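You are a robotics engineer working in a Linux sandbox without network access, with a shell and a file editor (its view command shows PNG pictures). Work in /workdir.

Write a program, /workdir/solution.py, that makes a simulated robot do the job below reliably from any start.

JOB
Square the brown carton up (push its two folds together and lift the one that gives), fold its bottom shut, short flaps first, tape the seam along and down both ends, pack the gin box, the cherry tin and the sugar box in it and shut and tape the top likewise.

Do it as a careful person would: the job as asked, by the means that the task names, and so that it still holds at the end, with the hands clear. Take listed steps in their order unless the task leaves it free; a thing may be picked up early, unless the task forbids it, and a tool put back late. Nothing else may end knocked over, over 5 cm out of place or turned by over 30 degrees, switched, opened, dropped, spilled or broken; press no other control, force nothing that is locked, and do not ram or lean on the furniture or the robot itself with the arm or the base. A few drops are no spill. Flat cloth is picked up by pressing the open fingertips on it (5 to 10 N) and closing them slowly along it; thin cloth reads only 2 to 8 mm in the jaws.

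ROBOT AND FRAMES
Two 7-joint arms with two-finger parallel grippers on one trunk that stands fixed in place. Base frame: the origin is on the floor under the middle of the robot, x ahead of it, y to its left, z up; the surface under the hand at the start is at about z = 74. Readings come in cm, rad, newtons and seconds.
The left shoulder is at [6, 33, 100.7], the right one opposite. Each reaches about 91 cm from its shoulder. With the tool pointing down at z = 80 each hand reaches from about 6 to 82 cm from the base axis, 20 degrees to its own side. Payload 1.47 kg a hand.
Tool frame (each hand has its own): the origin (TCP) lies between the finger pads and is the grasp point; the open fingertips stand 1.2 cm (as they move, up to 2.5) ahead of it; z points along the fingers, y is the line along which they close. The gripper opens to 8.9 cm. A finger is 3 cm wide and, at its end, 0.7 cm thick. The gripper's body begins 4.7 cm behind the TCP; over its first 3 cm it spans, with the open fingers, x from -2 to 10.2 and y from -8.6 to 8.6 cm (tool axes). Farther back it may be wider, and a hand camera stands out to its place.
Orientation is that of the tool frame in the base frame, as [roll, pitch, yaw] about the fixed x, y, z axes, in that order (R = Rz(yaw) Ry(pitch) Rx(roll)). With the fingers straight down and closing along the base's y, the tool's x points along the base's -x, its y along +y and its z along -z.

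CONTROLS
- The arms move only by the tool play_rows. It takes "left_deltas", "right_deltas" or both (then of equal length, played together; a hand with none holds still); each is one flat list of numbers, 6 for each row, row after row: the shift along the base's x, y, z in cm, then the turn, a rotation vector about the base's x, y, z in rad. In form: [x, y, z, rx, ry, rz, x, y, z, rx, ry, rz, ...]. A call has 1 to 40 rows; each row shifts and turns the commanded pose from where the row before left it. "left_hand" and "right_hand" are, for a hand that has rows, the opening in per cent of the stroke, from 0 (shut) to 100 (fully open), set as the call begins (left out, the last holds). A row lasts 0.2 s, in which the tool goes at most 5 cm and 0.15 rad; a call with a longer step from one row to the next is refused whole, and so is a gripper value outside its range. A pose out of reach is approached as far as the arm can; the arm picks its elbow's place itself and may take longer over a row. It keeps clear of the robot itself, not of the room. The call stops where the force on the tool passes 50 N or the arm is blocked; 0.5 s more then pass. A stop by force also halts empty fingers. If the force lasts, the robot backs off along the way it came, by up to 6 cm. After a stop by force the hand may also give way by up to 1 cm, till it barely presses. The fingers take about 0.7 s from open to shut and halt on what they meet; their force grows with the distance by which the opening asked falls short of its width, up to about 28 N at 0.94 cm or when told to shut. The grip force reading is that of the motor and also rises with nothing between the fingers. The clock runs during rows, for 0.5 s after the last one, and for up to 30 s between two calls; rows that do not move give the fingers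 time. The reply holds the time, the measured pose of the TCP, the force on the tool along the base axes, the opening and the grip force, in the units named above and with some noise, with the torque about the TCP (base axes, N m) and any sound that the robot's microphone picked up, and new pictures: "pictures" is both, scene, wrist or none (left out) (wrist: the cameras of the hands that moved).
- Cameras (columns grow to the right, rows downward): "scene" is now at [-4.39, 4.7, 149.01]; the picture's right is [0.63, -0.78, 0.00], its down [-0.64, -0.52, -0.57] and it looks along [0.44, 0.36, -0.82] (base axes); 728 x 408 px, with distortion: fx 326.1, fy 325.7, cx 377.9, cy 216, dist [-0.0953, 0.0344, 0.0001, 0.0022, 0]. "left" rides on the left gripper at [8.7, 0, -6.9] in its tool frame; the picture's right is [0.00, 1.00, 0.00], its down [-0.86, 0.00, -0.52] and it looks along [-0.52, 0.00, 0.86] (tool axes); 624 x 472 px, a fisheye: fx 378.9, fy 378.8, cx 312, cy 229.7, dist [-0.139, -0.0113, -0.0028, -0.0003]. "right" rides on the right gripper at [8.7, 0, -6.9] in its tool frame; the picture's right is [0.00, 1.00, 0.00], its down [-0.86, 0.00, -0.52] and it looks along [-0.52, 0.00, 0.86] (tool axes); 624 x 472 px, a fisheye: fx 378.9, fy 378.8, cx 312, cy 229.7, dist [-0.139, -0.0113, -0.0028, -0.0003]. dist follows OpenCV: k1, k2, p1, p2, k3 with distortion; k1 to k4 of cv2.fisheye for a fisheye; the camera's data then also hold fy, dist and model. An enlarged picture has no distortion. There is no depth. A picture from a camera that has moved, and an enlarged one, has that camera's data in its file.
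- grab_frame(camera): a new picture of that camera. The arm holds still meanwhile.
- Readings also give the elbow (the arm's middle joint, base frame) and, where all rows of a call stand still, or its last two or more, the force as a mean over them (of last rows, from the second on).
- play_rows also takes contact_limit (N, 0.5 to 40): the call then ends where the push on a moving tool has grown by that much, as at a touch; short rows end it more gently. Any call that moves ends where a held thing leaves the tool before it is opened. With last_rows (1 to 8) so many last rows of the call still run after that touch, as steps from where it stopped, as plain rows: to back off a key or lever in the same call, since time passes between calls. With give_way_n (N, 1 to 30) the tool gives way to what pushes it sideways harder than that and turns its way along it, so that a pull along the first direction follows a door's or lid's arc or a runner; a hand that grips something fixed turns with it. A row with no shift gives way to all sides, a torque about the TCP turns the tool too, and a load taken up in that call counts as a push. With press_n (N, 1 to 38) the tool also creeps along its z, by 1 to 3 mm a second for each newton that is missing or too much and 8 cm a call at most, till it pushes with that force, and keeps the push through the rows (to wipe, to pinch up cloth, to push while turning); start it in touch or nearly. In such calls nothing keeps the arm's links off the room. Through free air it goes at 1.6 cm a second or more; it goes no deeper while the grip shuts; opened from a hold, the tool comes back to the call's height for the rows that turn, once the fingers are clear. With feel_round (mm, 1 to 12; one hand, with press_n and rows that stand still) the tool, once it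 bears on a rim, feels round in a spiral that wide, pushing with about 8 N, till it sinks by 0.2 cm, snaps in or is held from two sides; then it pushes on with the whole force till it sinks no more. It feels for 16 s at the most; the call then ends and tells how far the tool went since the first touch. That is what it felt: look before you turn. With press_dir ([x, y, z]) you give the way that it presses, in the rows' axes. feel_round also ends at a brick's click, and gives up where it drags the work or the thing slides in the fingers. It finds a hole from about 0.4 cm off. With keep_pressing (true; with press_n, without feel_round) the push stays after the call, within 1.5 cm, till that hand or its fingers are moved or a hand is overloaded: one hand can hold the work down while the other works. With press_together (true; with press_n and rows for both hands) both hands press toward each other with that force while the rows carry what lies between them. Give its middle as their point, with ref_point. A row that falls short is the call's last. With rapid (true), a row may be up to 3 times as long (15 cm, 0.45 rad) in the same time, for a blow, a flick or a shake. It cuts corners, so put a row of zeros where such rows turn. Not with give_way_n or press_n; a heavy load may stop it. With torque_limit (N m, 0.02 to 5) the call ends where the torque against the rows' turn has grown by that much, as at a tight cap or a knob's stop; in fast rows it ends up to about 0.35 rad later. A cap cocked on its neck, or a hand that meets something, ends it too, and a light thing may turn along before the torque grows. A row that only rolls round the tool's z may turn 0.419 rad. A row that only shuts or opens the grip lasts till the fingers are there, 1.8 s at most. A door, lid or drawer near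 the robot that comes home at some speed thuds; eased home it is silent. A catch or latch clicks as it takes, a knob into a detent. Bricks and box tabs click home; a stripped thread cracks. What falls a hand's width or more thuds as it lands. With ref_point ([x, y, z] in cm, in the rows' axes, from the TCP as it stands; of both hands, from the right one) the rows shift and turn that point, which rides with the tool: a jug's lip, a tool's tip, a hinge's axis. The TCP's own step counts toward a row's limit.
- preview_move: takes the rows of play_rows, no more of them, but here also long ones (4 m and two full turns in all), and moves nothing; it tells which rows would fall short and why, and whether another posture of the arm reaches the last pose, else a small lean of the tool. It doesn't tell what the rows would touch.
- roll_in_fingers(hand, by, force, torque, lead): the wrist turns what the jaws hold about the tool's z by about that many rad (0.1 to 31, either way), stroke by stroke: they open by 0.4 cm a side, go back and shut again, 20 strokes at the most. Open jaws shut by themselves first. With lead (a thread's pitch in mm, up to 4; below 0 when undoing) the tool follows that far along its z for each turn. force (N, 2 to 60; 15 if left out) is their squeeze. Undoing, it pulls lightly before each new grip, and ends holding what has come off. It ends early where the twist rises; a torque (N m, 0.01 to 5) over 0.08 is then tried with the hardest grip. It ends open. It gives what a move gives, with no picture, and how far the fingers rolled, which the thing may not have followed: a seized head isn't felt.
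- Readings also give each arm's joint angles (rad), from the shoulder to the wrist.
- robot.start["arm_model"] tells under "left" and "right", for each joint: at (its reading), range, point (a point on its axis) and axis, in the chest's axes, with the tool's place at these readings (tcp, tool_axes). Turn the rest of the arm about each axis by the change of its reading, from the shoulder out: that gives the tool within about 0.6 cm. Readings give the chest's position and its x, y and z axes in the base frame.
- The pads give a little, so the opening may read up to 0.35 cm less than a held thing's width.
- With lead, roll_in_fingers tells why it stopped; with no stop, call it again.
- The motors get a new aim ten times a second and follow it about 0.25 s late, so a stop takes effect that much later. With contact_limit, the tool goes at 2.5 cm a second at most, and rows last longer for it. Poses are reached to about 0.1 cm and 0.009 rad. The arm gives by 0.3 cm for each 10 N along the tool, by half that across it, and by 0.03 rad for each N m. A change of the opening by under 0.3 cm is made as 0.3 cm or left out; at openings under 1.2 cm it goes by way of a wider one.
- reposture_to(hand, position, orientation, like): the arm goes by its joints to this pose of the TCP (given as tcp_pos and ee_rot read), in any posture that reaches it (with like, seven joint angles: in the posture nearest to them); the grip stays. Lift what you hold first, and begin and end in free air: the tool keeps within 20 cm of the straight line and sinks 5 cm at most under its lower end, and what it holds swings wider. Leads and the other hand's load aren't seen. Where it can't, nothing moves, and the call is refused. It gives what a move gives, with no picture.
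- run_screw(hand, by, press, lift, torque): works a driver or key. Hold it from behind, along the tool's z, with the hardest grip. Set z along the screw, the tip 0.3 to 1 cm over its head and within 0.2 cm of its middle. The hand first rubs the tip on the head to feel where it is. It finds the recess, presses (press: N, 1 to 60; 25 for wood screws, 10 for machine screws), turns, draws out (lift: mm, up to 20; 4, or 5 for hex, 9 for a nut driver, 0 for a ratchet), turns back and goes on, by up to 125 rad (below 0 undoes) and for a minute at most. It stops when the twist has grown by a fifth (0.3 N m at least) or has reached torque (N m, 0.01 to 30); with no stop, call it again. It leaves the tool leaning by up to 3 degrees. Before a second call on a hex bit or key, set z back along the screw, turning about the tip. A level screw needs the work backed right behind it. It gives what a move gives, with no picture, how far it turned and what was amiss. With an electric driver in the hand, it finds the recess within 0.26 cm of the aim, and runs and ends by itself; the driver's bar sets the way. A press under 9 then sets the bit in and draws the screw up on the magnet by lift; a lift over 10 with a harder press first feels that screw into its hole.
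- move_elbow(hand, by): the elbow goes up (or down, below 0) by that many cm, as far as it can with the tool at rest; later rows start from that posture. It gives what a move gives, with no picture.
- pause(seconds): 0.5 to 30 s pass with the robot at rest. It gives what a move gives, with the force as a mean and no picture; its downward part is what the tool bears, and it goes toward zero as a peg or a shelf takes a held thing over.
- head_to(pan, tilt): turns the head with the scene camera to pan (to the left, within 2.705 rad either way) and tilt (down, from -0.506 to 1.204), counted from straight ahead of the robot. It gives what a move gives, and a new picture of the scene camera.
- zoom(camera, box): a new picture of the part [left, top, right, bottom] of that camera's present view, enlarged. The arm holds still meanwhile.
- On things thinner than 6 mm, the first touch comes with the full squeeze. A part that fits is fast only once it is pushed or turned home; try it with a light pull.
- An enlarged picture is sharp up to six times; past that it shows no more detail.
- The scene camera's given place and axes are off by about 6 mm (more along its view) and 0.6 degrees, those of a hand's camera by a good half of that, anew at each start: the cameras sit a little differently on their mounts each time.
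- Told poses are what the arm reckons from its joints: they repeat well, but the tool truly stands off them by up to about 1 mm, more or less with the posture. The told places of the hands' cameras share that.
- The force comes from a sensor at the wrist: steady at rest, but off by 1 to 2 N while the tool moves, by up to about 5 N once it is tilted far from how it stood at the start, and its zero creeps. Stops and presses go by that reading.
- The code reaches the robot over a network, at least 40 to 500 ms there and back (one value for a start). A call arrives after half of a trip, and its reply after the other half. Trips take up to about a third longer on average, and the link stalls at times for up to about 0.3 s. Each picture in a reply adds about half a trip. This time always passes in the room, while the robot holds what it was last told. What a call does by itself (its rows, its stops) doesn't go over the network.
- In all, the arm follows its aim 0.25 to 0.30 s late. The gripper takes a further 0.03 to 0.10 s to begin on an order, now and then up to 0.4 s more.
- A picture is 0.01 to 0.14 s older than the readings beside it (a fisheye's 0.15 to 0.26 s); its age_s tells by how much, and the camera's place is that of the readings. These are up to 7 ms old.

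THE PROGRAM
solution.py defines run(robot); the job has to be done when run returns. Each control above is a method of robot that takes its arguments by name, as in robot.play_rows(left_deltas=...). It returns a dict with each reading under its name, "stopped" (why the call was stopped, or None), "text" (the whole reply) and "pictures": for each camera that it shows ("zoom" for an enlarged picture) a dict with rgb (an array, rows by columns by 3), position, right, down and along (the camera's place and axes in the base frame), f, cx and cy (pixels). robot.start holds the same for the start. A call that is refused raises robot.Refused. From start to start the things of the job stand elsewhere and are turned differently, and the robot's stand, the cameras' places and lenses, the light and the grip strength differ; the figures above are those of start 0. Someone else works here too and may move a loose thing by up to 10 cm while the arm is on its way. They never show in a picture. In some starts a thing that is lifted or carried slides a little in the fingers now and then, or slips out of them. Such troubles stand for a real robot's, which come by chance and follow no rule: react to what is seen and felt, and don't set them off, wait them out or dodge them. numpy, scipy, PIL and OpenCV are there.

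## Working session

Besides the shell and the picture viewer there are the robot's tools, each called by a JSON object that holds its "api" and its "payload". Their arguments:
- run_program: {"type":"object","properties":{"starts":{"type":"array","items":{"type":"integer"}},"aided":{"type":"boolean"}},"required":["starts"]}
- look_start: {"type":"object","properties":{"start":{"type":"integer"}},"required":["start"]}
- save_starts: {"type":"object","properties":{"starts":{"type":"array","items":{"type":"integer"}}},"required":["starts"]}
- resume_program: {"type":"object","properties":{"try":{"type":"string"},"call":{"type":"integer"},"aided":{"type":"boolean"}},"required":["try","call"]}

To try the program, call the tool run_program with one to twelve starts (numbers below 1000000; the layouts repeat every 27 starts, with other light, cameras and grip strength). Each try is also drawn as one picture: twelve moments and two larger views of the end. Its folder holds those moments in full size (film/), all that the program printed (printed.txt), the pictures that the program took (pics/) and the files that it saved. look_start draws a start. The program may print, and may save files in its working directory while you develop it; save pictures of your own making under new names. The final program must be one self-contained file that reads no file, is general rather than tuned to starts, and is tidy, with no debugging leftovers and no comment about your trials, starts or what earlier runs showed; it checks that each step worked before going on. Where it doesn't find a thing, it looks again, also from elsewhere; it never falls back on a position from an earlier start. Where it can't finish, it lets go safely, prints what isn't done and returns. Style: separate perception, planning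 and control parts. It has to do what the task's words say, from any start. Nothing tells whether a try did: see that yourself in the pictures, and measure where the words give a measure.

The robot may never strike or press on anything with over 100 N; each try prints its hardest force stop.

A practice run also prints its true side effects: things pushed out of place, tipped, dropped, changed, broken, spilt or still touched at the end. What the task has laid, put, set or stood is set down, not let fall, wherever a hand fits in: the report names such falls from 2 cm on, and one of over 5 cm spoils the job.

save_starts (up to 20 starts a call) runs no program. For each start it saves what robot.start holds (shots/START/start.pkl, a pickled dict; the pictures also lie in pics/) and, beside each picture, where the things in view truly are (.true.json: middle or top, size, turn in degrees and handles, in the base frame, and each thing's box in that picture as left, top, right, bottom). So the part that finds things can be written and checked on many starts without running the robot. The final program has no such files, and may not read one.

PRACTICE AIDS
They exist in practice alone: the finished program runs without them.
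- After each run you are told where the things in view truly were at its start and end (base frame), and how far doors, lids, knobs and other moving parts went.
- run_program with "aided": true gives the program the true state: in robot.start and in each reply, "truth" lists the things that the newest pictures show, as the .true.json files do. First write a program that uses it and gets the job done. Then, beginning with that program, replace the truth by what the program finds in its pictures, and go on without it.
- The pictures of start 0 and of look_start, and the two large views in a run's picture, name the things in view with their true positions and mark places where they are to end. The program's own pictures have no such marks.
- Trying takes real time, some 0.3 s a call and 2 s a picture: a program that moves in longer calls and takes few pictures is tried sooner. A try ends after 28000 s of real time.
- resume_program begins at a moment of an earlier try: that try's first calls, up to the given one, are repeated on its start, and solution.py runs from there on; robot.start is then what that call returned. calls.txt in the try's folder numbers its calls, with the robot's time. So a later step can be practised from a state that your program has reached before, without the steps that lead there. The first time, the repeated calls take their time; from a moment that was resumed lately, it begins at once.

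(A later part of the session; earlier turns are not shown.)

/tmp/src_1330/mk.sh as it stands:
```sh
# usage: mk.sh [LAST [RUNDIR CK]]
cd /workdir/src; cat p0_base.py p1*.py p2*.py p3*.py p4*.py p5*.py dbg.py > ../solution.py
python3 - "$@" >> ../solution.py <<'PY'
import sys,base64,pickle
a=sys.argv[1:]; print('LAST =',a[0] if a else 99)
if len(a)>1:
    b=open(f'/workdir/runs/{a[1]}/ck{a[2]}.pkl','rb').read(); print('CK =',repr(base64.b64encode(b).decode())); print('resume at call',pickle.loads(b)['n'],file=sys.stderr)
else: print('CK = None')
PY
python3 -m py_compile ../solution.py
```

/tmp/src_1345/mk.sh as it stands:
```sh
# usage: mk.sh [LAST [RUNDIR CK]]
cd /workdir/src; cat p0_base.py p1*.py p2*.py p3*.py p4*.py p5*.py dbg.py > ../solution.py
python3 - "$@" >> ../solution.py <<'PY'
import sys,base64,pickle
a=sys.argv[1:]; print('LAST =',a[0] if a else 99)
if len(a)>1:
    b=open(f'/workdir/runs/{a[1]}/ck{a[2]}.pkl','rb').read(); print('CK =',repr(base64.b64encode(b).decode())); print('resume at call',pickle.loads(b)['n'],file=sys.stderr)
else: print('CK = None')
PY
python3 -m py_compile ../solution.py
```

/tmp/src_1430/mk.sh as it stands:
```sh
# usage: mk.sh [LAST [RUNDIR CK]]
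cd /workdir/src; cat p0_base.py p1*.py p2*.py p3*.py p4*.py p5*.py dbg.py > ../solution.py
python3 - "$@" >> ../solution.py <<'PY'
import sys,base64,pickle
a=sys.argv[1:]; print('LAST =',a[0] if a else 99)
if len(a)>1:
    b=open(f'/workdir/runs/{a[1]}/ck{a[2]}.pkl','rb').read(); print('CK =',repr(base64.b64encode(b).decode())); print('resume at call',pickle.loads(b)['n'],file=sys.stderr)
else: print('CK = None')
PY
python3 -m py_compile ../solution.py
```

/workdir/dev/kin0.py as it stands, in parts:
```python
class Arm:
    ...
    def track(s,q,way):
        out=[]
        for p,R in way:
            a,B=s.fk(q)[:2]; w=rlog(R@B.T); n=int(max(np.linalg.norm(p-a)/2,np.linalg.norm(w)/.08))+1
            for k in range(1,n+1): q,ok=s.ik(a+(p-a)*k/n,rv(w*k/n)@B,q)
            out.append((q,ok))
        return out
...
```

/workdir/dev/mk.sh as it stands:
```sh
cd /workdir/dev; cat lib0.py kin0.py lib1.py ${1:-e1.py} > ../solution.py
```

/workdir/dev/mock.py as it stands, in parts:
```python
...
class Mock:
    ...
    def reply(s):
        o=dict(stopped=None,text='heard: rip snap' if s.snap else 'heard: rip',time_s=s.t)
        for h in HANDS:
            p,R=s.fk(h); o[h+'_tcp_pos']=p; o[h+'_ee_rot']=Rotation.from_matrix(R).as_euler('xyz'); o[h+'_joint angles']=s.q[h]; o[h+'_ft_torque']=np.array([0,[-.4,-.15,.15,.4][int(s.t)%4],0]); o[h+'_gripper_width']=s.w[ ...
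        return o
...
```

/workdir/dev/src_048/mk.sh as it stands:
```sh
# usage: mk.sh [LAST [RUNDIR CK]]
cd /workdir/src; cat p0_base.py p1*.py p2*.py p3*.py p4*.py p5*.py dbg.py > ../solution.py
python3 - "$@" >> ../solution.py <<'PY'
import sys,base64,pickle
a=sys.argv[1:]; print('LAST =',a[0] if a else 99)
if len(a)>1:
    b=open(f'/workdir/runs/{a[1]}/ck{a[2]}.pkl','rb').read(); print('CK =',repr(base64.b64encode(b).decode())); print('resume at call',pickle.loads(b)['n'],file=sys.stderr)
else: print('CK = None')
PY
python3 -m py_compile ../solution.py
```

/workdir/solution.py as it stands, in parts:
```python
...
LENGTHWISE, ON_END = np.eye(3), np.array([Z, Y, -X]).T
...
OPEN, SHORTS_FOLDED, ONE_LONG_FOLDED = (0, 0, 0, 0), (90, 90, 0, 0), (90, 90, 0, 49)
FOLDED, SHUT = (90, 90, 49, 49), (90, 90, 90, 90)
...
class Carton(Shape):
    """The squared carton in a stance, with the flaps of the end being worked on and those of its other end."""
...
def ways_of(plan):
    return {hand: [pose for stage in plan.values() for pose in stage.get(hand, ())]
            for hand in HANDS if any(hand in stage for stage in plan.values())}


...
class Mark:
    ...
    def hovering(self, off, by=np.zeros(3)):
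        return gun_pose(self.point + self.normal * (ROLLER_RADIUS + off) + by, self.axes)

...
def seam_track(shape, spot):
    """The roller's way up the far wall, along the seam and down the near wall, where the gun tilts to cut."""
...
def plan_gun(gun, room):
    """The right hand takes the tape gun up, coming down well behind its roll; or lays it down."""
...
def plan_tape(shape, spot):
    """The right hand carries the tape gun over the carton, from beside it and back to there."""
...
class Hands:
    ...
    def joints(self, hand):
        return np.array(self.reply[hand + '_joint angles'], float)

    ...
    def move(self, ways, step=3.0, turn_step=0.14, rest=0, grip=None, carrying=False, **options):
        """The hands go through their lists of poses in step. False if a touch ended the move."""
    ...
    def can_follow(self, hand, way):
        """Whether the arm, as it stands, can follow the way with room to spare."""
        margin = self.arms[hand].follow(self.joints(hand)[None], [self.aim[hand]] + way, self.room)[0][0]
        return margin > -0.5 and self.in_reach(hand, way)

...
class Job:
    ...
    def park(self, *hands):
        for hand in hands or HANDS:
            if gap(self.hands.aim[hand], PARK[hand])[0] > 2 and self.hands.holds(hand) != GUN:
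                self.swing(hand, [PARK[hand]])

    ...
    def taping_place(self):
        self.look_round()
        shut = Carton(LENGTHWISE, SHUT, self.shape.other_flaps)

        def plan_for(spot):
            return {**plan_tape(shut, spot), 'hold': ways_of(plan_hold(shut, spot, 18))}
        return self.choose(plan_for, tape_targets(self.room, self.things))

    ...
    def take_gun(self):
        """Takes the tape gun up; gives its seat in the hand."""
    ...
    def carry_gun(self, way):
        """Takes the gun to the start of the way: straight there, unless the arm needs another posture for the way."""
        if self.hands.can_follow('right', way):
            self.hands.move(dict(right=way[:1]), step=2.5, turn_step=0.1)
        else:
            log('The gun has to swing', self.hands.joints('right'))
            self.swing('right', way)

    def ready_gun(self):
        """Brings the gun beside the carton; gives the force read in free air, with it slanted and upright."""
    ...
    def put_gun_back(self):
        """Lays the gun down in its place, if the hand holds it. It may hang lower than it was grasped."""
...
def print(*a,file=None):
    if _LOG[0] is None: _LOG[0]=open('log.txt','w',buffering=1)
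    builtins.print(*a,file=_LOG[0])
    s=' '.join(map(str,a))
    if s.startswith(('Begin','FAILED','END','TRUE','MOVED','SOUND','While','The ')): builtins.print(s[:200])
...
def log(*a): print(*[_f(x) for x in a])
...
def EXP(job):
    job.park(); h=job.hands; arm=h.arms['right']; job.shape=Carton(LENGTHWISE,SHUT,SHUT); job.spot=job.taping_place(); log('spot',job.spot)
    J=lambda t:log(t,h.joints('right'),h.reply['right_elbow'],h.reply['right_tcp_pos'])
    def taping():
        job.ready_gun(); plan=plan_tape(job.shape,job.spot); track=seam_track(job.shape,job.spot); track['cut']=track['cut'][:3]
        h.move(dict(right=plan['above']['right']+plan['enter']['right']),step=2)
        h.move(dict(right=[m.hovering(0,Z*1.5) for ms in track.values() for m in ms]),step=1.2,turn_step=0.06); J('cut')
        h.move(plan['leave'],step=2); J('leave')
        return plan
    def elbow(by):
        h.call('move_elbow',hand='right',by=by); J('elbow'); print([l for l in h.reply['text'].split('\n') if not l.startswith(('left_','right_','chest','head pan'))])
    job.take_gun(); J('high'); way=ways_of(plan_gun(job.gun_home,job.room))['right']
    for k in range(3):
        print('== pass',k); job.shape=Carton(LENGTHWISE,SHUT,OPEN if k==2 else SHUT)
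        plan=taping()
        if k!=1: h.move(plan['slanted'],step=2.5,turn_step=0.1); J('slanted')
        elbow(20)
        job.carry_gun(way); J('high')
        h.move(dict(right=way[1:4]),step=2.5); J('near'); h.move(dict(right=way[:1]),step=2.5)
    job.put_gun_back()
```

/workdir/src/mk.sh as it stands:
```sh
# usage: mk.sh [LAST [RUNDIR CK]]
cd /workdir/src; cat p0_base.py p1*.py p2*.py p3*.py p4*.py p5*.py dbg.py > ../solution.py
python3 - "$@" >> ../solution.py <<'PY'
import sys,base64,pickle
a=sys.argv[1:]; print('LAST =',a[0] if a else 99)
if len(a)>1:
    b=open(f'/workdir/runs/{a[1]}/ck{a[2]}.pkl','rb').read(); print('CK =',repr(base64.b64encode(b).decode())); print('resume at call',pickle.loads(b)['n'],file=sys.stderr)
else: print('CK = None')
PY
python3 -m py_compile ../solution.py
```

```bash
cd /workdir; cat > dev/exp_post.py <<'EOF'
def EXP(job):
    job.park(); h=job.hands; arm=h.arms['right']; job.shape=Carton(LENGTHWISE,SHUT,SHUT); job.spot=job.taping_place(); log('spot',job.spot)
    J=lambda t:log(t,h.joints('right'),h.reply['right_elbow'],h.reply['right_tcp_pos'])
    def taping(v):
        job.ready_gun(); J('upright'); plan=plan_tape(job.shape,job.spot); track=seam_track(job.shape,job.spot); track['cut']=track['cut'][:3]
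        h.move(dict(right=plan['above']['right']+plan['enter']['right']),step=2)
        h.move(dict(right=[m.hovering(0,Z*1.5) for ms in track.values() for m in ms]),step=1.2,turn_step=0.06); J('cut')
        h.move(dict(right=plan['leave']['right'][:2]),step=2); J('up')
        if v==1: h.move(dict(right=[track['seam'][1].hovering(6),track['start'][1].hovering(6)]),step=2.5,turn_step=0.1); J('over')
        h.move(plan['upright'],step=2.5,turn_step=0.1); J('left')
        return plan
    job.take_gun(); J('high'); way=ways_of(plan_gun(job.gun_home,job.room))['right']
    for k in range(4):
        print('== pass',k); job.shape=Carton(LENGTHWISE,SHUT,OPEN if k>1 else SHUT)
        plan=taping(k%2)
        log('follow direct',h.can_follow('right',way),'by slanted',h.can_follow('right',plan['slanted']['right']+way))
        h.move(plan['slanted'],step=2.5,turn_step=0.1); J('slanted')
        job.carry_gun(way); J('high')
        h.move(dict(right=way[1:4]),step=2.5); J('near'); h.move(dict(right=way[:1]),step=2.5)
    job.put_gun_back()
EOF
sh src/mk.sh 0; cat dev/exp_post.py >> solution.py; grep -h "^spot\|^room" runs/08[01]_*/log.txt | cut -c1-80; for d in runs/079_* runs/072_*; do echo $d $(grep -m1 '^room' $d/log.txt | cut -c1-20) $(grep -c 'has to swing' $d/log.txt) $(grep -c 'refused' $d/log.txt); done
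```

```text
room 28.0 60.5 (77.6 20.8 3.0) fix [-0.29  0.22  0.65 -0.   -0.01 -0.  ] [-0.14 
spot (50.0 9.0 1.2)
room 18.5 60.25 (66.0 16.9 0.0) fix [-0.14 -0.03  0.39 -0.   -0.   -0.01] [-0.06
spot (46.0 14.0 14.0)
room 28.0 60.75 (77.4 21.0 2.0) fix [-0.28  0.23  0.61 -0.   -0.01  0.  ] [-0.15
spot (50.0 9.0 1.2)
room 18.75 60.25 (65.9 16.9 0.0) fix [-0.14 -0.03  0.39 -0.   -0.   -0.01] [-0.0
spot (45.9 14.1 14.1)
runs/079_start105 room 33.0 51.5 (82.9 0 1
runs/079_start107 room 33.25 51.5 (82. 0 0
runs/079_start75 room 23.25 56.25 (70 1 0
runs/079_start76 room 42.25 46.5 (83. 1 1
runs/079_start77 room 37.25 51.5 (81. 0 0
runs/079_start78 room 32.75 51.25 (82 0 0
runs/079_start79 room 48.0 51.5 (94.8 0 0
runs/079_start80 room 32.75 51.5 (82. 0 0
runs/079_start81 room 28.0 61.25 (77. 1 1
runs/079_start92 room 37.5 51.5 (82.9 1 0
runs/079_start98 room 32.5 51.5 (80.6 0 0
runs/079_start99 room 18.25 61.75 (66 9 8
runs/072_start63 room 42.25 46.25 (90 0 1
runs/072_start64 room 37.5 51.75 (87. 0 0
runs/072_start65 room 37.75 51.25 (83 0 0
runs/072_start66 room 32.5 51.75 (78. 0 0
runs/072_start67 room 37.25 51.75 (87 0 0
runs/072_start68 room 47.0 51.25 (95. 0 0
runs/072_start69 room 48.75 51.5 (89. 0 0
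runs/072_start70 room 37.5 51.5 (82.6 0 0
runs/072_start71 room 32.5 50.75 (81. 0 0
runs/072_start72 room 18.5 61.25 (66. 1 1
runs/072_start73 room 42.75 46.75 (86 0 0
runs/072_start74 room 37.5 51.5 (87.5 0 0
```

{"api": "run_program", "payload": {"starts": [18,0,21,22,11,24], "aided": true}}

```text
start 18: the program ran to its end; ended at 97 s after 48 calls; force stops 0; side effects: kit taper is still touched; picture: runs/082_start18/film.png
truly, at the start (base frame, cm): brown carton middle [37.8, 24.4, 74.2], turned -92.0 degrees; gin box middle [58.6, 54.4, 75.7], turned 1.0 degrees; brown carton inside top [33.4, 24.6, 82.3], turned -92.0 degrees; cherry tin middle [39.1, 51.5, 76.0], turned -19.0 degrees; sugar box middle [28.7, 46.4, 75.7], turned 6.0 degrees; brown carton left bottom flap middle [29.3, 28.8, 74.8], turned to 0.0 degrees (shut 90.0, open 0.0); brown carton left wall middle [38.0, 28.4, 74.8], turned to 2.0 degrees (shut 90.0, open 0.0); brown carton left top flap middle [46.7, 28.0, 74.8], turned to 0.0 degrees (shut 90.0, open 0.0); brown carton front bottom flap middle [28.7, 24.8, 74.2], turned to 0.0 degrees (shut 90.0, open 0.0); brown carton back wall middle [37.2, 8.4, 75.1], turned to 178.0 degrees (shut 90.0, open 0.0); brown carton back top flap middle [46.3, 8.0, 75.1], turned to 0.0 degrees (shut 90.0, open 0.0); brown carton back bottom flap middle [28.0, 8.8, 75.1], turned to 0.0 degrees (shut 90.0, open 0.0); brown carton front top flap middle [46.9, 24.0, 74.2], turned to 0.0 degrees (shut 90.0, open 0.0); red tape gun middle [47.4, -10.4, 76.9], turned -19.0 degrees; leaflet middle [75.3, 16.8, 87.3], turned -89.0 degrees
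truly, at the end (base frame, cm): gin box middle [58.6, 54.4, 75.7], turned 1.0 degrees; brown carton inside top [33.4, 24.6, 82.3], turned -92.0 degrees; cherry tin middle [39.1, 51.5, 76.0], turned -19.0 degrees; sugar box middle [28.7, 46.4, 75.7], turned 6.0 degrees; red tape gun middle [54.1, 4.0, 105.5], turned 18.0 degrees; brown carton back top flap middle [46.3, 8.0, 75.1], turned to 0.0 degrees (shut 90.0, open 0.0); brown carton right top flap middle [45.7, 4.1, 74.5], turned to -0.0 degrees (shut 90.0, open 0.0); brown carton back wall middle [37.2, 8.4, 75.1], turned to 178.0 degrees (shut 90.0, open 0.0); brown carton right wall middle [37.0, 4.4, 74.5], turned to 2.0 degrees (shut 90.0, open 0.0); leaflet middle [75.3, 16.8, 87.3], turned -89.0 degrees; brown carton left bottom flap middle [29.3, 28.8, 74.8], turned to 0.0 degrees (shut 90.0, open 0.0); brown carton front top flap middle [46.9, 24.0, 74.2], turned to 0.0 degrees (shut 90.0, open 0.0); brown carton back bottom flap middle [28.0, 8.8, 75.1], turned to 0.0 degrees (shut 90.0, open 0.0); brown carton right bottom flap middle [28.3, 4.8, 74.5], turned to -0.0 degrees (shut 90.0, open 0.0); brown carton front bottom flap middle [28.7, 24.8, 74.2], turned to 0.0 degrees (shut 90.0, open 0.0); brown carton left top flap middle [46.7, 28.0, 74.8], turned to 0.0 degrees (shut 90.0, open 0.0)
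truly, parts that move: brown carton left bottom flap turns from 90 (shut) to 0 (open) degrees: 0 at the start, 0 to 0 on the way, 0 at the end; brown carton left wall turns from 90 (shut) to 0 (open) degrees: 2 at the start, 2 to 2 on the way, 2 at the end; brown carton left top flap turns from 90 (shut) to 0 (open) degrees: 0 at the start, 0 to 0 on the way, 0 at the end; brown carton front bottom flap turns from 90 (shut) to 0 (open) degrees: 0 at the start, 0 to 0 on the way, 0 at the end; brown carton back wall turns from 90 (shut) to 0 (open) degrees: 178 at the start, 178 to 178 on the way, 178 at the end; brown carton back top flap turns from 90 (shut) to 0 (open) degrees: 0 at the start, 0 to 0 on the way, 0 at the end; brown carton back bottom flap turns from 90 (shut) to 0 (open) degrees: 0 at the start, 0 to 0 on the way, 0 at the end; brown carton front top flap turns from 90 (shut) to 0 (open) degrees: 0 at the start, 0 to 0 on the way, 0 at the end
The gun has to swing [ 0.25 -0.41  0.53  2.54 -0.75  0.72  1.61]
SOUND short time_s: 97.3
left_tcp_pos: [23.03, 32.03, 116.01]
left_ee_rot: [-3.14, 0.002, -0.267]
left_wrist_force: [-0.2, 0.3, -0.1]
left_ft_torque: [-0.03, -0.03, 0.01]
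left_gripper_width: 8.88
left
FAILED exp
END after 0 survey call 48 real 175

start 0: the program ran to its end; ended at 121 s after 64 calls; force stops 0; side effects: kit taper is still touched; picture: runs/082_start0/film.png
truly, at the start (base frame, cm): brown carton middle [39.5, 23.5, 74.2], turned -70.0 degrees; gin box middle [53.4, 53.3, 75.7], turned -89.0 degrees; brown carton inside top [35.4, 21.9, 82.3], turned -70.0 degrees; cherry tin middle [39.7, 45.9, 76.0], turned -32.0 degrees; sugar box middle [62.4, 52.1, 75.7], turned -66.0 degrees; brown carton back wall middle [45.1, 8.5, 75.1], turned to 178.0 degrees (shut 90.0, open 0.0); brown carton back top flap middle [53.7, 11.7, 75.1], turned to 0.0 degrees (shut 90.0, open 0.0); brown carton back bottom flap middle [36.5, 5.3, 75.1], turned to 0.0 degrees (shut 90.0, open 0.0); brown carton left bottom flap middle [29.9, 24.2, 74.8], turned to 0.0 degrees (shut 90.0, open 0.0); brown carton left wall middle [38.1, 27.2, 74.8], turned to 2.0 degrees (shut 90.0, open 0.0); brown carton front top flap middle [48.1, 26.6, 74.2], turned to 0.0 degrees (shut 90.0, open 0.0); brown carton front bottom flap middle [31.0, 20.3, 74.2], turned to 0.0 degrees (shut 90.0, open 0.0); red tape gun middle [53.2, -12.4, 76.9], turned -11.0 degrees; brown carton left top flap middle [46.3, 30.3, 74.8], turned to 0.0 degrees (shut 90.0, open 0.0)
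truly, at the end (base frame, cm): brown carton middle [39.5, 23.5, 74.2], turned -70.0 degrees; gin box middle [53.4, 53.3, 75.7], turned -89.0 degrees; brown carton inside top [35.4, 21.9, 82.3], turned -70.0 degrees; cherry tin middle [39.7, 45.9, 76.0], turned -32.0 degrees; sugar box middle [62.4, 52.1, 75.7], turned -66.0 degrees; red tape gun middle [60.4, -3.5, 105.1], turned 29.0 degrees; brown carton right top flap middle [54.7, 7.8, 74.5], turned to -0.0 degrees (shut 90.0, open 0.0); brown carton right wall middle [46.5, 4.7, 74.5], turned to 2.0 degrees (shut 90.0, open 0.0); brown carton back top flap middle [53.7, 11.7, 75.1], turned to 0.0 degrees (shut 90.0, open 0.0); brown carton back wall middle [45.1, 8.5, 75.1], turned to 178.0 degrees (shut 90.0, open 0.0); brown carton right bottom flap middle [38.3, 1.7, 74.5], turned to -0.0 degrees (shut 90.0, open 0.0); brown carton left bottom flap middle [29.9, 24.2, 74.8], turned to 0.0 degrees (shut 90.0, open 0.0); brown carton back bottom flap middle [36.5, 5.3, 75.1], turned to 0.0 degrees (shut 90.0, open 0.0); brown carton left wall middle [38.1, 27.2, 74.8], turned to 2.0 degrees (shut 90.0, open 0.0); brown carton front bottom flap middle [31.0, 20.3, 74.2], turned to 0.0 degrees (shut 90.0, open 0.0)
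truly, parts that move: brown carton back wall turns from 90 (shut) to 0 (open) degrees: 178 at the start, 178 to 178 on the way, 178 at the end; brown carton back top flap turns from 90 (shut) to 0 (open) degrees: 0 at the start, 0 to 0 on the way, 0 at the end; brown carton back bottom flap turns from 90 (shut) to 0 (open) degrees: 0 at the start, 0 to 0 on the way, 0 at the end; brown carton left bottom flap turns from 90 (shut) to 0 (open) degrees: 0 at the start, 0 to 0 on the way, 0 at the end; brown carton left wall turns from 90 (shut) to 0 (open) degrees: 2 at the start, 2 to 2 on the way, 2 at the end; brown carton front top flap turns from 90 (shut) to 0 (open) degrees: 0 at the start, 0 to 0 on the way, 0 at the end; brown carton front bottom flap turns from 90 (shut) to 0 (open) degrees: 0 at the start, 0 to 0 on the way, 0 at the end; brown carton left top flap turns from 90 (shut) to 0 (open) degrees: 0 at the start, 0 to 0 on the way, 0 at the end
The gun has to swing [ 0.12 -0.36  0.44  2.54 -0.84  0.48  1.43]
The gun has to swing [ 1.46 -0.56 -0.67  2.39  2.23 -0.13 -0.49]
The posture was refused right [ 1.46 -0.56 -0.67  2.39  2.23 -0.13 -0.49] [ 0.6  -0.32 -0.03  2.52 -1.08  0.6   1.58]
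The gun has to swing [ 2.32  0.06 -1.39  2.23  2.15 -0.76 -1.35]
The posture was refused right [ 2.32  0.06 -1.39  2.23  2.15 -0.76 -1.35] [ 1.45 -0.6  -0.73  2.57  1.05 -0.08  0.66]
SOUND short time_s: 121.3
left_tcp_pos: [23.03, 32.01, 116.02]
left_ee_rot: [3.138, 0.0, -0.263]
left_wrist_force: [0.4, 0.6, 0.2]
left_ft_torque: [-0.1, 0.05, 0.01]
left_gripper_width: 8.87
left_grip
FAILED exp
END after 0 survey call 64 real 222

start 21: the program ran to its end; ended at 119 s after 62 calls; force stops 0; side effects: kit taper is still touched; picture: runs/082_start21/film.png
truly, at the start (base frame, cm): brown carton middle [40.7, 19.7, 74.2], turned -98.0 degrees; gin box middle [62.6, 33.8, 75.7], turned -96.0 degrees; brown carton inside top [36.3, 20.3, 82.3], turned -98.0 degrees; cherry tin middle [50.6, 44.9, 76.0], turned -48.0 degrees; sugar box middle [39.5, 46.9, 75.7], turned -95.0 degrees; brown carton back top flap middle [47.6, 2.7, 75.1], turned to 0.0 degrees (shut 90.0, open 0.0); brown carton back wall middle [38.6, 3.9, 75.1], turned to 178.0 degrees (shut 90.0, open 0.0); red tape gun middle [52.9, -17.4, 76.9], turned 14.0 degrees; brown carton back bottom flap middle [29.5, 5.1, 75.1], turned to 0.0 degrees (shut 90.0, open 0.0); brown carton left wall middle [41.2, 23.7, 74.8], turned to 2.0 degrees (shut 90.0, open 0.0); brown carton front top flap middle [49.8, 18.5, 74.2], turned to 0.0 degrees (shut 90.0, open 0.0); brown carton left bottom flap middle [32.6, 24.9, 74.8], turned to 0.0 degrees (shut 90.0, open 0.0); brown carton left top flap middle [49.9, 22.5, 74.8], turned to 0.0 degrees (shut 90.0, open 0.0); brown carton front bottom flap middle [31.7, 20.9, 74.2], turned to 0.0 degrees (shut 90.0, open 0.0); leaflet middle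 [79.8, 17.4, 87.3], turned -87.0 degrees
truly, at the end (base frame, cm): brown carton middle [40.7, 19.7, 74.2], turned -98.0 degrees; gin box middle [62.6, 33.8, 75.7], turned -96.0 degrees; brown carton inside top [36.3, 20.3, 82.3], turned -98.0 degrees; cherry tin middle [50.6, 44.9, 76.0], turned -48.0 degrees; sugar box middle [39.5, 46.9, 75.7], turned -95.0 degrees; red tape gun middle [61.0, -7.1, 106.1], turned 5.0 degrees; brown carton back top flap middle [47.6, 2.7, 75.1], turned to 0.0 degrees (shut 90.0, open 0.0); brown carton right top flap middle [46.7, -1.3, 74.5], turned to -0.0 degrees (shut 90.0, open 0.0); brown carton right wall middle [38.1, -0.1, 74.5], turned to 2.0 degrees (shut 90.0, open 0.0); brown carton back wall middle [38.6, 3.9, 75.1], turned to 178.0 degrees (shut 90.0, open 0.0); brown carton left bottom flap middle [32.6, 24.9, 74.8], turned to 0.0 degrees (shut 90.0, open 0.0); leaflet middle [79.8, 17.4, 87.3], turned -87.0 degrees; brown carton front bottom flap middle [31.7, 20.9, 74.2], turned to 0.0 degrees (shut 90.0, open 0.0)
truly, parts that move: brown carton back top flap turns from 90 (shut) to 0 (open) degrees: 0 at the start, 0 to 0 on the way, 0 at the end; brown carton back wall turns from 90 (shut) to 0 (open) degrees: 178 at the start, 178 to 178 on the way, 178 at the end; brown carton back bottom flap turns from 90 (shut) to 0 (open) degrees: 0 at the start, 0 to 0 on the way, 0 at the end; brown carton left wall turns from 90 (shut) to 0 (open) degrees: 2 at the start, 2 to 2 on the way, 2 at the end; brown carton front top flap turns from 90 (shut) to 0 (open) degrees: 0 at the start, 0 to 0 on the way, 0 at the end; brown carton left bottom flap turns from 90 (shut) to 0 (open) degrees: 0 at the start,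 0 to 0 on the way, 0 at the end; brown carton left top flap turns from 90 (shut) to 0 (open) degrees: 0 at the start, 0 to 0 on the way, 0 at the end; brown carton front bottom flap turns from 90 (shut) to 0 (open) degrees: 0 at the start, 0 to 0 on the way, 0 at the end
The gun has to swing [ 0.22 -0.47  0.07  2.81 -0.03  0.02  0.08]
The gun has to swing [ 1.78 -0.69 -0.92  2.55  1.66 -0.85 -1.64]
The posture was refused right [ 1.78 -0.69 -0.92  2.55  1.66 -0.85 -1.64] [ 1.17 -0.58 -0.57  2.57  1.23  0.09  0.49]
SOUND short time_s: 119.4
left_tcp_pos: [23.01, 32.01, 115.97]
left_ee_rot: [3.142, 0.002, -0.262]
left_wrist_force: [-0.2, 0.1, 0.0]
left_ft_torque: [-0.01, -0.04, 0.0]
left_gripper_width: 8.9
left_g
FAILED exp
END after 0 survey call 62 real 228

start 22: the program ran to its end; ended at 104 s after 51 calls; force stops 0; side effects: kit taper is still touched; picture: runs/082_start22/film.png
truly, at the start (base frame, cm): gin box middle [81.8, 39.1, 75.7], turned 148.0 degrees; brown carton inside top [60.3, 8.8, 82.3], turned -113.0 degrees; cherry tin middle [69.3, 29.3, 76.0], turned -41.0 degrees; sugar box middle [57.8, 37.4, 75.7], turned 75.0 degrees; brown carton back bottom flap middle [49.9, -4.2, 75.1], turned to 0.0 degrees (shut 90.0, open 0.0); brown carton right bottom flap middle [48.7, -8.1, 74.5], turned to -0.0 degrees (shut 90.0, open 0.0); brown carton back wall middle [58.3, -7.7, 75.1], turned to 178.0 degrees (shut 90.0, open 0.0); brown carton front bottom flap middle [56.0, 10.5, 74.2], turned to 0.0 degrees (shut 90.0, open 0.0); brown carton left bottom flap middle [57.9, 14.1, 74.8], turned to 0.0 degrees (shut 90.0, open 0.0); brown carton back top flap middle [66.8, -11.2, 75.1], turned to 0.0 degrees (shut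 90.0, open 0.0); brown carton left wall middle [66.0, 10.8, 74.8], turned to 2.0 degrees (shut 90.0, open 0.0); brown carton front top flap middle [72.9, 3.6, 74.2], turned to 0.0 degrees (shut 90.0, open 0.0); brown carton left top flap middle [74.1, 7.4, 74.8], turned to 0.0 degrees (shut 90.0, open 0.0); red tape gun middle [72.5, -25.6, 76.9], turned 15.0 degrees
truly, at the end (base frame, cm): brown carton middle [64.5, 7.1, 74.2], turned -113.0 degrees; gin box middle [81.8, 39.1, 75.7], turned 148.0 degrees; brown carton inside top [60.3, 8.8, 82.3], turned -113.0 degrees; cherry tin middle [69.3, 29.3, 76.0], turned -41.0 degrees; sugar box middle [57.8, 37.4, 75.7], turned 75.0 degrees; red tape gun middle [62.5, -10.0, 106.4], turned -1.0 degrees; brown carton back wall middle [58.3, -7.7, 75.1], turned to 178.0 degrees (shut 90.0, open 0.0); brown carton back top flap middle [66.8, -11.2, 75.1], turned to 0.0 degrees (shut 90.0, open 0.0); brown carton back bottom flap middle [49.9, -4.2, 75.1], turned to 0.0 degrees (shut 90.0, open 0.0); brown carton right bottom flap middle [48.7, -8.1, 74.5], turned to -0.0 degrees (shut 90.0, open 0.0); brown carton front top flap middle [72.9, 3.6, 74.2], turned to 0.0 degrees (shut 90.0, open 0.0); brown carton left wall middle [66.0, 10.8, 74.8], turned to 2.0 degrees (shut 90.0, open 0.0); brown carton front bottom flap middle [56.0, 10.5, 74.2], turned to 0.0 degrees (shut 90.0, open 0.0); brown carton left top flap middle [74.1, 7.4, 74.8], turned to 0.0 degrees (shut 90.0, open 0.0); brown carton left bottom flap middle [57.9, 14.1, 74.8], turned to 0.0 degrees (shut 90.0, open 0.0)
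truly, parts that move: brown carton back bottom flap turns from 90 (shut) to 0 (open) degrees: 0 at the start, 0 to 0 on the way, 0 at the end; brown carton right bottom flap turns from 90 (shut) to 0 (open) degrees: -0 at the start, -0 to -0 on the way, -0 at the end; brown carton back wall turns from 90 (shut) to 0 (open) degrees: 178 at the start, 178 to 178 on the way, 178 at the end; brown carton front bottom flap turns from 90 (shut) to 0 (open) degrees: 0 at the start, 0 to 0 on the way, 0 at the end; brown carton left bottom flap turns from 90 (shut) to 0 (open) degrees: 0 at the start, 0 to 0 on the way, 0 at the end; brown carton back top flap turns from 90 (shut) to 0 (open) degrees: 0 at the start, 0 to 0 on the way, 0 at the end; brown carton left wall turns from 90 (shut) to 0 (open) degrees: 2 at the start, 2 to 2 on the way, 2 at the end; brown carton front top flap turns from 90 (shut) to 0 (open) degrees: 0 at the start, 0 to 0 on the way, 0 at the end
SOUND short time_s: 103.9
left_tcp_pos: [23.04, 31.98, 115.98]
left_ee_rot: [3.141, -0.002, -0.258]
left_wrist_force: [0.2, 0.2, -0.3]
left_ft_torque: [-0.04, 0.03, 0.0]
left_gripper_width: 8.89
left_
FAILED exp
END after 0 survey call 51 real 183

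start 11: the program ran to its end; ended at 77 s after 40 calls; force stops 0; side effects: none; picture: runs/082_start11/film.png
truly, at the start (base frame, cm): gin box middle [68.6, 40.5, 75.7], turned -122.0 degrees; brown carton inside top [56.7, 18.9, 82.3], turned -96.0 degrees; cherry tin middle [55.1, 37.9, 76.0], turned 75.0 degrees; sugar box middle [43.1, 39.7, 75.7], turned 179.0 degrees; brown carton back bottom flap middle [50.3, 3.5, 75.1], turned to 0.0 degrees (shut 90.0, open 0.0); brown carton back wall middle [59.3, 2.5, 75.1], turned to 178.0 degrees (shut 90.0, open 0.0); brown carton front bottom flap middle [52.0, 19.4, 74.2], turned to 0.0 degrees (shut 90.0, open 0.0); brown carton left bottom flap middle [52.9, 23.4, 74.8], turned to 0.0 degrees (shut 90.0, open 0.0); brown carton left wall middle [61.6, 22.4, 74.8], turned to 2.0 degrees (shut 90.0, open 0.0); brown carton back top flap middle [68.4, 1.5, 75.1], turned to 0.0 degrees (shut 90.0, open 0.0)
truly, at the end (base frame, cm): gin box middle [68.6, 40.5, 75.7], turned -122.0 degrees; brown carton inside top [56.7, 18.9, 82.3], turned -96.0 degrees; cherry tin middle [55.1, 37.9, 76.0], turned 75.0 degrees; sugar box middle [43.1, 39.7, 75.7], turned 179.0 degrees; red tape gun middle [62.9, -27.7, 78.3], turned 4.0 degrees; bar caddy middle [67.4, -46.7, 76.9], turned -90.0 degrees; brown carton right top flap middle [67.6, -2.4, 74.5], turned to -0.0 degrees (shut 90.0, open 0.0); brown carton right wall middle [58.9, -1.5, 74.5], turned to 2.0 degrees (shut 90.0, open 0.0); brown carton back top flap middle [68.4, 1.5, 75.1], turned to 0.0 degrees (shut 90.0, open 0.0); brown carton back wall middle [59.3, 2.5, 75.1], turned to 178.0 degrees (shut 90.0, open 0.0);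 brown carton right bottom flap middle [50.2, -0.5, 74.5], turned to -0.0 degrees (shut 90.0, open 0.0); brown carton back bottom flap middle [50.3, 3.5, 75.1], turned to 0.0 degrees (shut 90.0, open 0.0)
truly, parts that move: brown carton back bottom flap turns from 90 (shut) to 0 (open) degrees: 0 at the start, 0 to 0 on the way, 0 at the end; brown carton back wall turns from 90 (shut) to 0 (open) degrees: 178 at the start, 178 to 178 on the way, 178 at the end; brown carton front bottom flap turns from 90 (shut) to 0 (open) degrees: 0 at the start, 0 to 0 on the way, 0 at the end; brown carton left bottom flap turns from 90 (shut) to 0 (open) degrees: 0 at the start, 0 to 0 on the way, 0 at the end; brown carton left wall turns from 90 (shut) to 0 (open) degrees: 2 at the start, 2 to 2 on the way, 2 at the end; brown carton back top flap turns from 90 (shut) to 0 (open) degrees: 0 at the start, 0 to 0 on the way, 0 at the end; brown carton left top flap turns from 90 (shut) to 0 (open) degrees: 0 at the start, 0 to 0 on the way, 0 at the end; brown carton front top flap turns from 90 (shut) to 0 (open) degrees: 0 at the start, 0 to 0 on the way, 0 at the end
FAILED exp
END after 0 survey call 40 real 132

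start 24: the program ran to its end; ended at 133 s after 64 calls; force stops 0; side effects: kit taper is still touched; picture: runs/082_start24/film.png
truly, at the start (base frame, cm): gin box middle [71.2, 32.2, 75.7], turned 87.0 degrees; brown carton inside top [44.8, 17.3, 82.3], turned -94.0 degrees; cherry tin middle [53.3, 45.3, 76.0], turned -71.0 degrees; sugar box middle [42.8, 37.3, 75.7], turned 25.0 degrees; brown carton back wall middle [48.1, 1.0, 75.1], turned to 178.0 degrees (shut 90.0, open 0.0); brown carton back bottom flap middle [39.0, 1.7, 75.1], turned to 0.0 degrees (shut 90.0, open 0.0); brown carton back top flap middle [57.2, 0.3, 75.1], turned to 0.0 degrees (shut 90.0, open 0.0); brown carton front bottom flap middle [40.1, 17.6, 74.2], turned to 0.0 degrees (shut 90.0, open 0.0); brown carton left wall middle [49.5, 21.0, 74.8], turned to 2.0 degrees (shut 90.0, open 0.0); brown carton front top flap middle [58.3, 16.3, 74.2], turned to 0.0 degrees (shut 90.0, open 0.0); brown carton left bottom flap middle [40.8, 21.6, 74.8], turned to 0.0 degrees (shut 90.0, open 0.0); brown carton left top flap middle [58.2, 20.3, 74.8], turned to 0.0 degrees (shut 90.0, open 0.0); red tape gun middle [58.4, -21.5, 76.9], turned -11.0 degrees
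truly, at the end (base frame, cm): gin box middle [71.2, 32.2, 75.7], turned 87.0 degrees; brown carton inside top [44.8, 17.3, 82.3], turned -94.0 degrees; cherry tin middle [53.3, 45.3, 76.0], turned -71.0 degrees; sugar box middle [42.8, 37.3, 75.7], turned 25.0 degrees; red tape gun middle [61.0, -7.3, 106.0], turned 16.0 degrees; brown carton back top flap middle [57.2, 0.3, 75.1], turned to 0.0 degrees (shut 90.0, open 0.0); brown carton right top flap middle [56.5, -3.6, 74.5], turned to -0.0 degrees (shut 90.0, open 0.0); brown carton back wall middle [48.1, 1.0, 75.1], turned to 178.0 degrees (shut 90.0, open 0.0); brown carton right wall middle [47.8, -3.0, 74.5], turned to 2.0 degrees (shut 90.0, open 0.0); brown carton right bottom flap middle [39.1, -2.4, 74.5], turned to -0.0 degrees (shut 90.0, open 0.0); brown carton back bottom flap middle [39.0, 1.7, 75.1], turned to 0.0 degrees (shut 90.0, open 0.0); brown carton front top flap middle [58.3, 16.3, 74.2], turned to 0.0 degrees (shut 90.0, open 0.0)
truly, parts that move: brown carton back wall turns from 90 (shut) to 0 (open) degrees: 178 at the start, 178 to 178 on the way, 178 at the end; brown carton back bottom flap turns from 90 (shut) to 0 (open) degrees: 0 at the start, 0 to 0 on the way, 0 at the end; brown carton back top flap turns from 90 (shut) to 0 (open) degrees: 0 at the start, 0 to 0 on the way, 0 at the end; brown carton front bottom flap turns from 90 (shut) to 0 (open) degrees: 0 at the start, 0 to 0 on the way, 0 at the end; brown carton left wall turns from 90 (shut) to 0 (open) degrees: 2 at the start, 2 to 2 on the way, 2 at the end; brown carton front top flap turns from 90 (shut) to 0 (open) degrees: 0 at the start, 0 to 0 on the way, 0 at the end; brown carton left bottom flap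 turns from 90 (shut) to 0 (open) degrees: 0 at the start, 0 to 0 on the way, 0 at the end; brown carton left top flap turns from 90 (shut) to 0 (open) degrees: 0 at the start, 0 to 0 on the way, 0 at the end
The gun has to swing [ 2.03 -0.21 -1.3   2.29  1.85 -0.78 -1.38]
The posture was refused right [ 2.03 -0.21 -1.3   2.29  1.85 -0.78 -1.38] [ 1.16 -0.58 -0.57  2.57  1.22  0.1   0.5 ]
SOUND short time_s: 132.5
left_tcp_pos: [23.01, 32.0, 116.01]
left_ee_rot: [-3.142, 0.0, -0.262]
left_wrist_force: [0.4, 0.1, 0.0]
left_ft_torque: [-0.02, 0.06, 0.0]
left_gripper_width: 8.87
left_grip
FAILED exp
END after 0 survey call 64 real 248
```

```bash
cd /workdir; for s in 18 0 21 22 24 11; do echo "#### $s"; sed -n '/^spot/,$p' runs/082_start$s/log.txt | grep -E "^(spot|high|upright|cut|up |over|left |follow|slanted|near|== pass|The |preview|solution|Trouble|at t|right_tcp|.*commanded|.*Trouble)" | cut -c1-260 | head -40; done; grep -A28 "SOUND short" runs/082_start22/log.txt | tail -14 | cut -c1-400
```

```text
#### 18
spot (45.9 14.1 14.1)
high [ 0.25 -0.41  0.53  2.54 -0.75  0.72  1.61] [-2.0, -32.32, 129.41] [42.28, -10.25, 98.68]
== pass 0
The gun has to swing [ 0.25 -0.41  0.53  2.54 -0.75  0.72  1.61]
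upright [ 0.83  0.48 -0.74  1.3   1.12  1.51  1.33] [20.1, -22.71, 124.8] [59.7, 2.08, 111.27]
cut [ 2.14 -0.52 -0.74  2.82  0.84 -0.49  1.33] [15.1, -40.5, 128.0] [23.95, 8.51, 98.83]
up [ 2.06 -0.58 -0.45  2.44  1.95 -0.52  0.32] [13.7, -42.71, 127.79] [21.52, 7.92, 108.2]
right_tcp_pos: [51.27, 3.27, 110.57]
at t 97.3 | l [23.03, 32.03, 116.01] F[-0.2, 0.3, -0.1] w8.88 | r [51.27, 3.27, 110.57] F[0.2, 0.8, -4.2] w2.18
    raise Trouble('a move has ended short')
<run_path>.Trouble: a move has ended short
#### 0
spot (50.0 9.0 1.2)
high [ 0.12 -0.36  0.44  2.54 -0.84  0.48  1.43] [-0.21, -31.5, 129.79] [47.69, -13.1, 98.72]
== pass 0
The gun has to swing [ 0.12 -0.36  0.44  2.54 -0.84  0.48  1.43]
upright [ 0.88  0.28 -0.79  1.57  1.02  1.31  1.38] [16.29, -26.38, 127.81] [60.67, -5.91, 111.2]
cut [ 1.48 -0.27 -0.15  2.8   0.66 -0.46  1.82] [6.5, -36.02, 130.31] [27.35, 8.52, 98.85]
up [ 1.5  -0.38 -0.01  2.35  2.07 -0.44  0.44] [5.63, -38.99, 129.89] [24.76, 8.44, 108.3]
left [ 3.04 -1.07 -1.43  0.64  2.32 -1.44 -0.93] [31.81, -30.3, 115.31] [57.61, -4.69, 111.04]
follow direct False by slanted False
slanted [ 1.46 -0.56 -0.67  2.39  2.23 -0.13 -0.49] [7.79, -45.5, 127.7] [44.39, -4.85, 106.99]
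The gun has to swing [ 1.46 -0.56 -0.67  2.39  2.23 -0.13 -0.49]
The posture was refused right [ 1.46 -0.56 -0.67  2.39  2.23 -0.13 -0.49] [ 0.6  -0.32 -0.03  2.52 -1.08  0.6   1.58]
high [ 2.11  0.02 -1.16  2.23  2.1  -0.79 -1.31] [8.8, -28.19, 130.01] [44.98, -12.43, 98.73]
near [ 2.01  0.94 -1.04  2.35  2.49 -0.04 -1.06] [-0.69, -8.29, 115.81] [44.21, -12.21, 78.04]
== pass 1
The gun has to swing [ 2.32  0.06 -1.39  2.23  2.15 -0.76 -1.35]
The posture was refused right [ 2.32  0.06 -1.39  2.23  2.15 -0.76 -1.35] [ 1.45 -0.6  -0.73  2.57  1.05 -0.08  0.66]
upright [ 3.04 -1.11 -1.3   0.67  2.19 -1.46 -0.89] [32.01, -30.6, 115.0] [57.61, -4.73, 111.12]
right_tcp_pos: [57.69, -4.33, 110.94]
at t 121.3 | l [23.03, 32.01, 116.02] F[0.4, 0.6, 0.2] w8.87 | r [57.69, -4.33, 110.94] F[-0.6, 0.9, -4.7] w2.19
    raise Trouble('a move has ended short')
<run_path>.Trouble: a move has ended short
#### 21
spot (50.0 6.0 1.2)
high [ 0.22 -0.47  0.07  2.81 -0.03  0.02  0.08] [-2.39, -34.49, 129.2] [48.39, -20.26, 98.68]
== pass 0
The gun has to swing [ 0.22 -0.47  0.07  2.81 -0.03  0.02  0.08]
upright [ 0.71  0.24 -0.65  1.58  0.96  1.33  1.36] [16.39, -28.18, 128.2] [60.7, -8.94, 111.34]
cut [ 1.55 -0.39 -0.22  2.87  0.78 -0.46  1.67] [7.01, -39.4, 129.8] [27.35, 5.56, 98.83]
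up [ 1.59 -0.48 -0.1   2.42  2.07 -0.48  0.4 ] [6.71, -41.99, 129.11] [24.81, 5.53, 108.28]
left [ 3.04 -1.11 -1.33  0.56  2.23 -1.53 -0.98] [32.01, -30.5, 114.91] [58.3, -7.92, 111.0]
follow direct False by slanted True
slanted [ 1.57 -0.74 -0.78  2.44  2.   -0.25 -0.38] [9.68, -50.09, 124.79] [45.03, -8.11, 106.92]
high [ 1.86 -0.77 -0.97  2.56  1.61 -0.94 -1.63] [15.41, -49.2, 123.91] [46.11, -19.33, 98.59]
near [ 2.48 -0.92 -2.04  2.82  0.52 -1.18 -0.87] [28.51, -44.49, 116.51] [45.21, -19.49, 77.77]
== pass 1
The gun has to swing [ 1.78 -0.69 -0.92  2.55  1.66 -0.85 -1.64]
The posture was refused right [ 1.78 -0.69 -0.92  2.55  1.66 -0.85 -1.64] [ 1.17 -0.58 -0.57  2.57  1.23  0.09  0.49]
upright [ 3.03 -1.1  -1.37  0.57  2.27 -1.51 -0.98] [32.0, -30.79, 115.0] [58.31, -7.89, 111.03]
right_tcp_pos: [58.41, -7.07, 110.77]
at t 119.4 | l [23.01, 32.01, 115.97] F[-0.2, 0.1, 0.0] w8.9 | r [58.41, -7.07, 110.77] F[0.2, -0.1, -3.8] w2.21
    raise Trouble('a move has ended short')
<run_path>.Trouble: a move has ended short
#### 22
spot (53.8 4.1 -3.3)
high [ 0.24 -0.15 -0.07  2.47  0.91  0.07 -0.97] [6.8, -33.18, 130.49] [58.21, -28.61, 98.62]
== pass 0
upright [0.11 0.24 0.   1.55 0.82 1.22 1.45] [17.91, -31.7, 127.91] [63.37, -11.44, 111.25]
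cut [ 0.36 -0.42  0.79  2.52  2.38  0.05  0.24] [-3.41, -32.5, 128.91] [31.08, 5.47, 98.78]
up [ 1.25 -0.4   0.07  2.33  2.3  -0.39  0.18] [3.59, -39.18, 129.71] [28.55, 5.56, 108.22]
right_tcp_pos: [60.03, -9.97, 110.98]
at t 103.9 | l [23.04, 31.98, 115.98] F[0.2, 0.2, -0.3] w8.89 | r [60.03, -9.97, 110.98] F[0.1, -1.5, -5.2] w2.2
    raise Trouble('a move has ended short')
<run_path>.Trouble: a move has ended short
#### 24
spot (50.0 6.0 1.2)
high [-0.2  -0.31  0.42  2.55 -0.82  0.24  1.18] [2.1, -30.0, 130.11] [53.49, -22.38, 98.63]
== pass 0
upright [ 0.8   0.26 -0.76  1.58  1.    1.35  1.34] [16.41, -27.5, 128.0] [60.75, -8.94, 111.2]
cut [ 1.56 -0.4  -0.24  2.88  0.74 -0.46  1.69] [7.2, -39.59, 129.7] [27.38, 5.4, 98.83]
up [ 1.59 -0.49 -0.09  2.44  2.06 -0.48  0.41] [6.7, -42.2, 129.0] [24.85, 5.41, 108.22]
left [ 3.03 -1.11 -1.31  0.57  2.22 -1.52 -0.97] [32.1, -30.8, 114.78] [58.37, -8.0, 111.03]
follow direct False by slanted True
slanted [ 1.58 -0.73 -0.82  2.37  2.25 -0.24 -0.66] [10.0, -49.91, 124.91] [45.21, -8.31, 107.06]
high [ 2.09 -0.28 -1.33  2.29  1.8  -0.84 -1.36] [13.79, -36.49, 129.19] [51.25, -21.34, 98.58]
near [ 2.86 -0.8  -2.23  2.54  0.91 -1.17 -0.56] [29.48, -35.5, 118.8] [50.38, -21.21, 77.83]
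== pass 1
The gun has to swing [ 2.03 -0.21 -1.3   2.29  1.85 -0.78 -1.38]
The posture was refused right [ 2.03 -0.21 -1.3   2.29  1.85 -0.78 -1.38] [ 1.16 -0.58 -0.57  2.57  1.22  0.1   0.5 ]
upright [ 3.04 -1.09 -1.41  0.54  2.31 -1.51 -1.  ] [31.99, -30.5, 115.1] [58.42, -8.0, 111.06]
right_tcp_pos: [58.49, -7.72, 110.88]
at t 132.5 | l [23.01, 32.0, 116.01] F[0.4, 0.1, 0.0] w8.87 | r [58.49, -7.72, 110.88] F[0.2, -0.3, -4.5] w2.2
    raise Trouble('a move has ended short')
<run_path>.Trouble: a move has ended short
#### 11
spot (50.0 6.0 1.2)
STOP stopped in row 10 (right hand): the held thing left the tool; the commanded pose is now the measured one
at t 76.6 | l [22.98, 32.02, 115.99] F[0.2, -0.1, -0.1] w8.87 | r [62.33, -24.09, 98.7] F[0.2, -0.1, 0.0] w0.0
    raise Trouble(f'a move did not get to its end: {stopped}')
<run_path>.Trouble: a move did not get to its end: stopped in row 10 (right hand): the held thing left the tool; the commanded pose is now the measured one
right_joint angles: [3.061, -1.066, -1.52, 0.438, 2.37, -1.51, -1.033]
right_elbow: [31.92, -29.79, 115.11]
right hand out of reach, approached as far as the arm can: row 15 (row 15: joint 1 at its end (1 is at the shoulder); short by 1.1 cm and 0.017 rad)
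right joints allow a turn about the tool's z of: [4.014, -2.094]
chest position: [0.03, -0.03, 100.7]
chest axes: [[1.0, 0.0, -0.0001], [0.0, 1.0, 0.0], [0.0001, 0.0, 1.0]]
head pan, tilt: [0.201, 0.899] {}
at t 103.9 | l [23.04, 31.98, 115.98] F[0.2, 0.2, -0.3] w8.89 | r [60.03, -9.97, 110.98] F[0.1, -1.5, -5.2] w2.2
Traceback (most recent call last):
  File "solution.py", line 2496, in EXP
    plan=taping(k%2)
  File "solution.py", line 2491, in taping
    h.move(plan['upright'],step=2.5,turn_step=0.1); J('left')
    ~~~~~~^^^^^^^^^^^^^^^^^^^^^^^^^^^^^^^^^^^^^^^^
```

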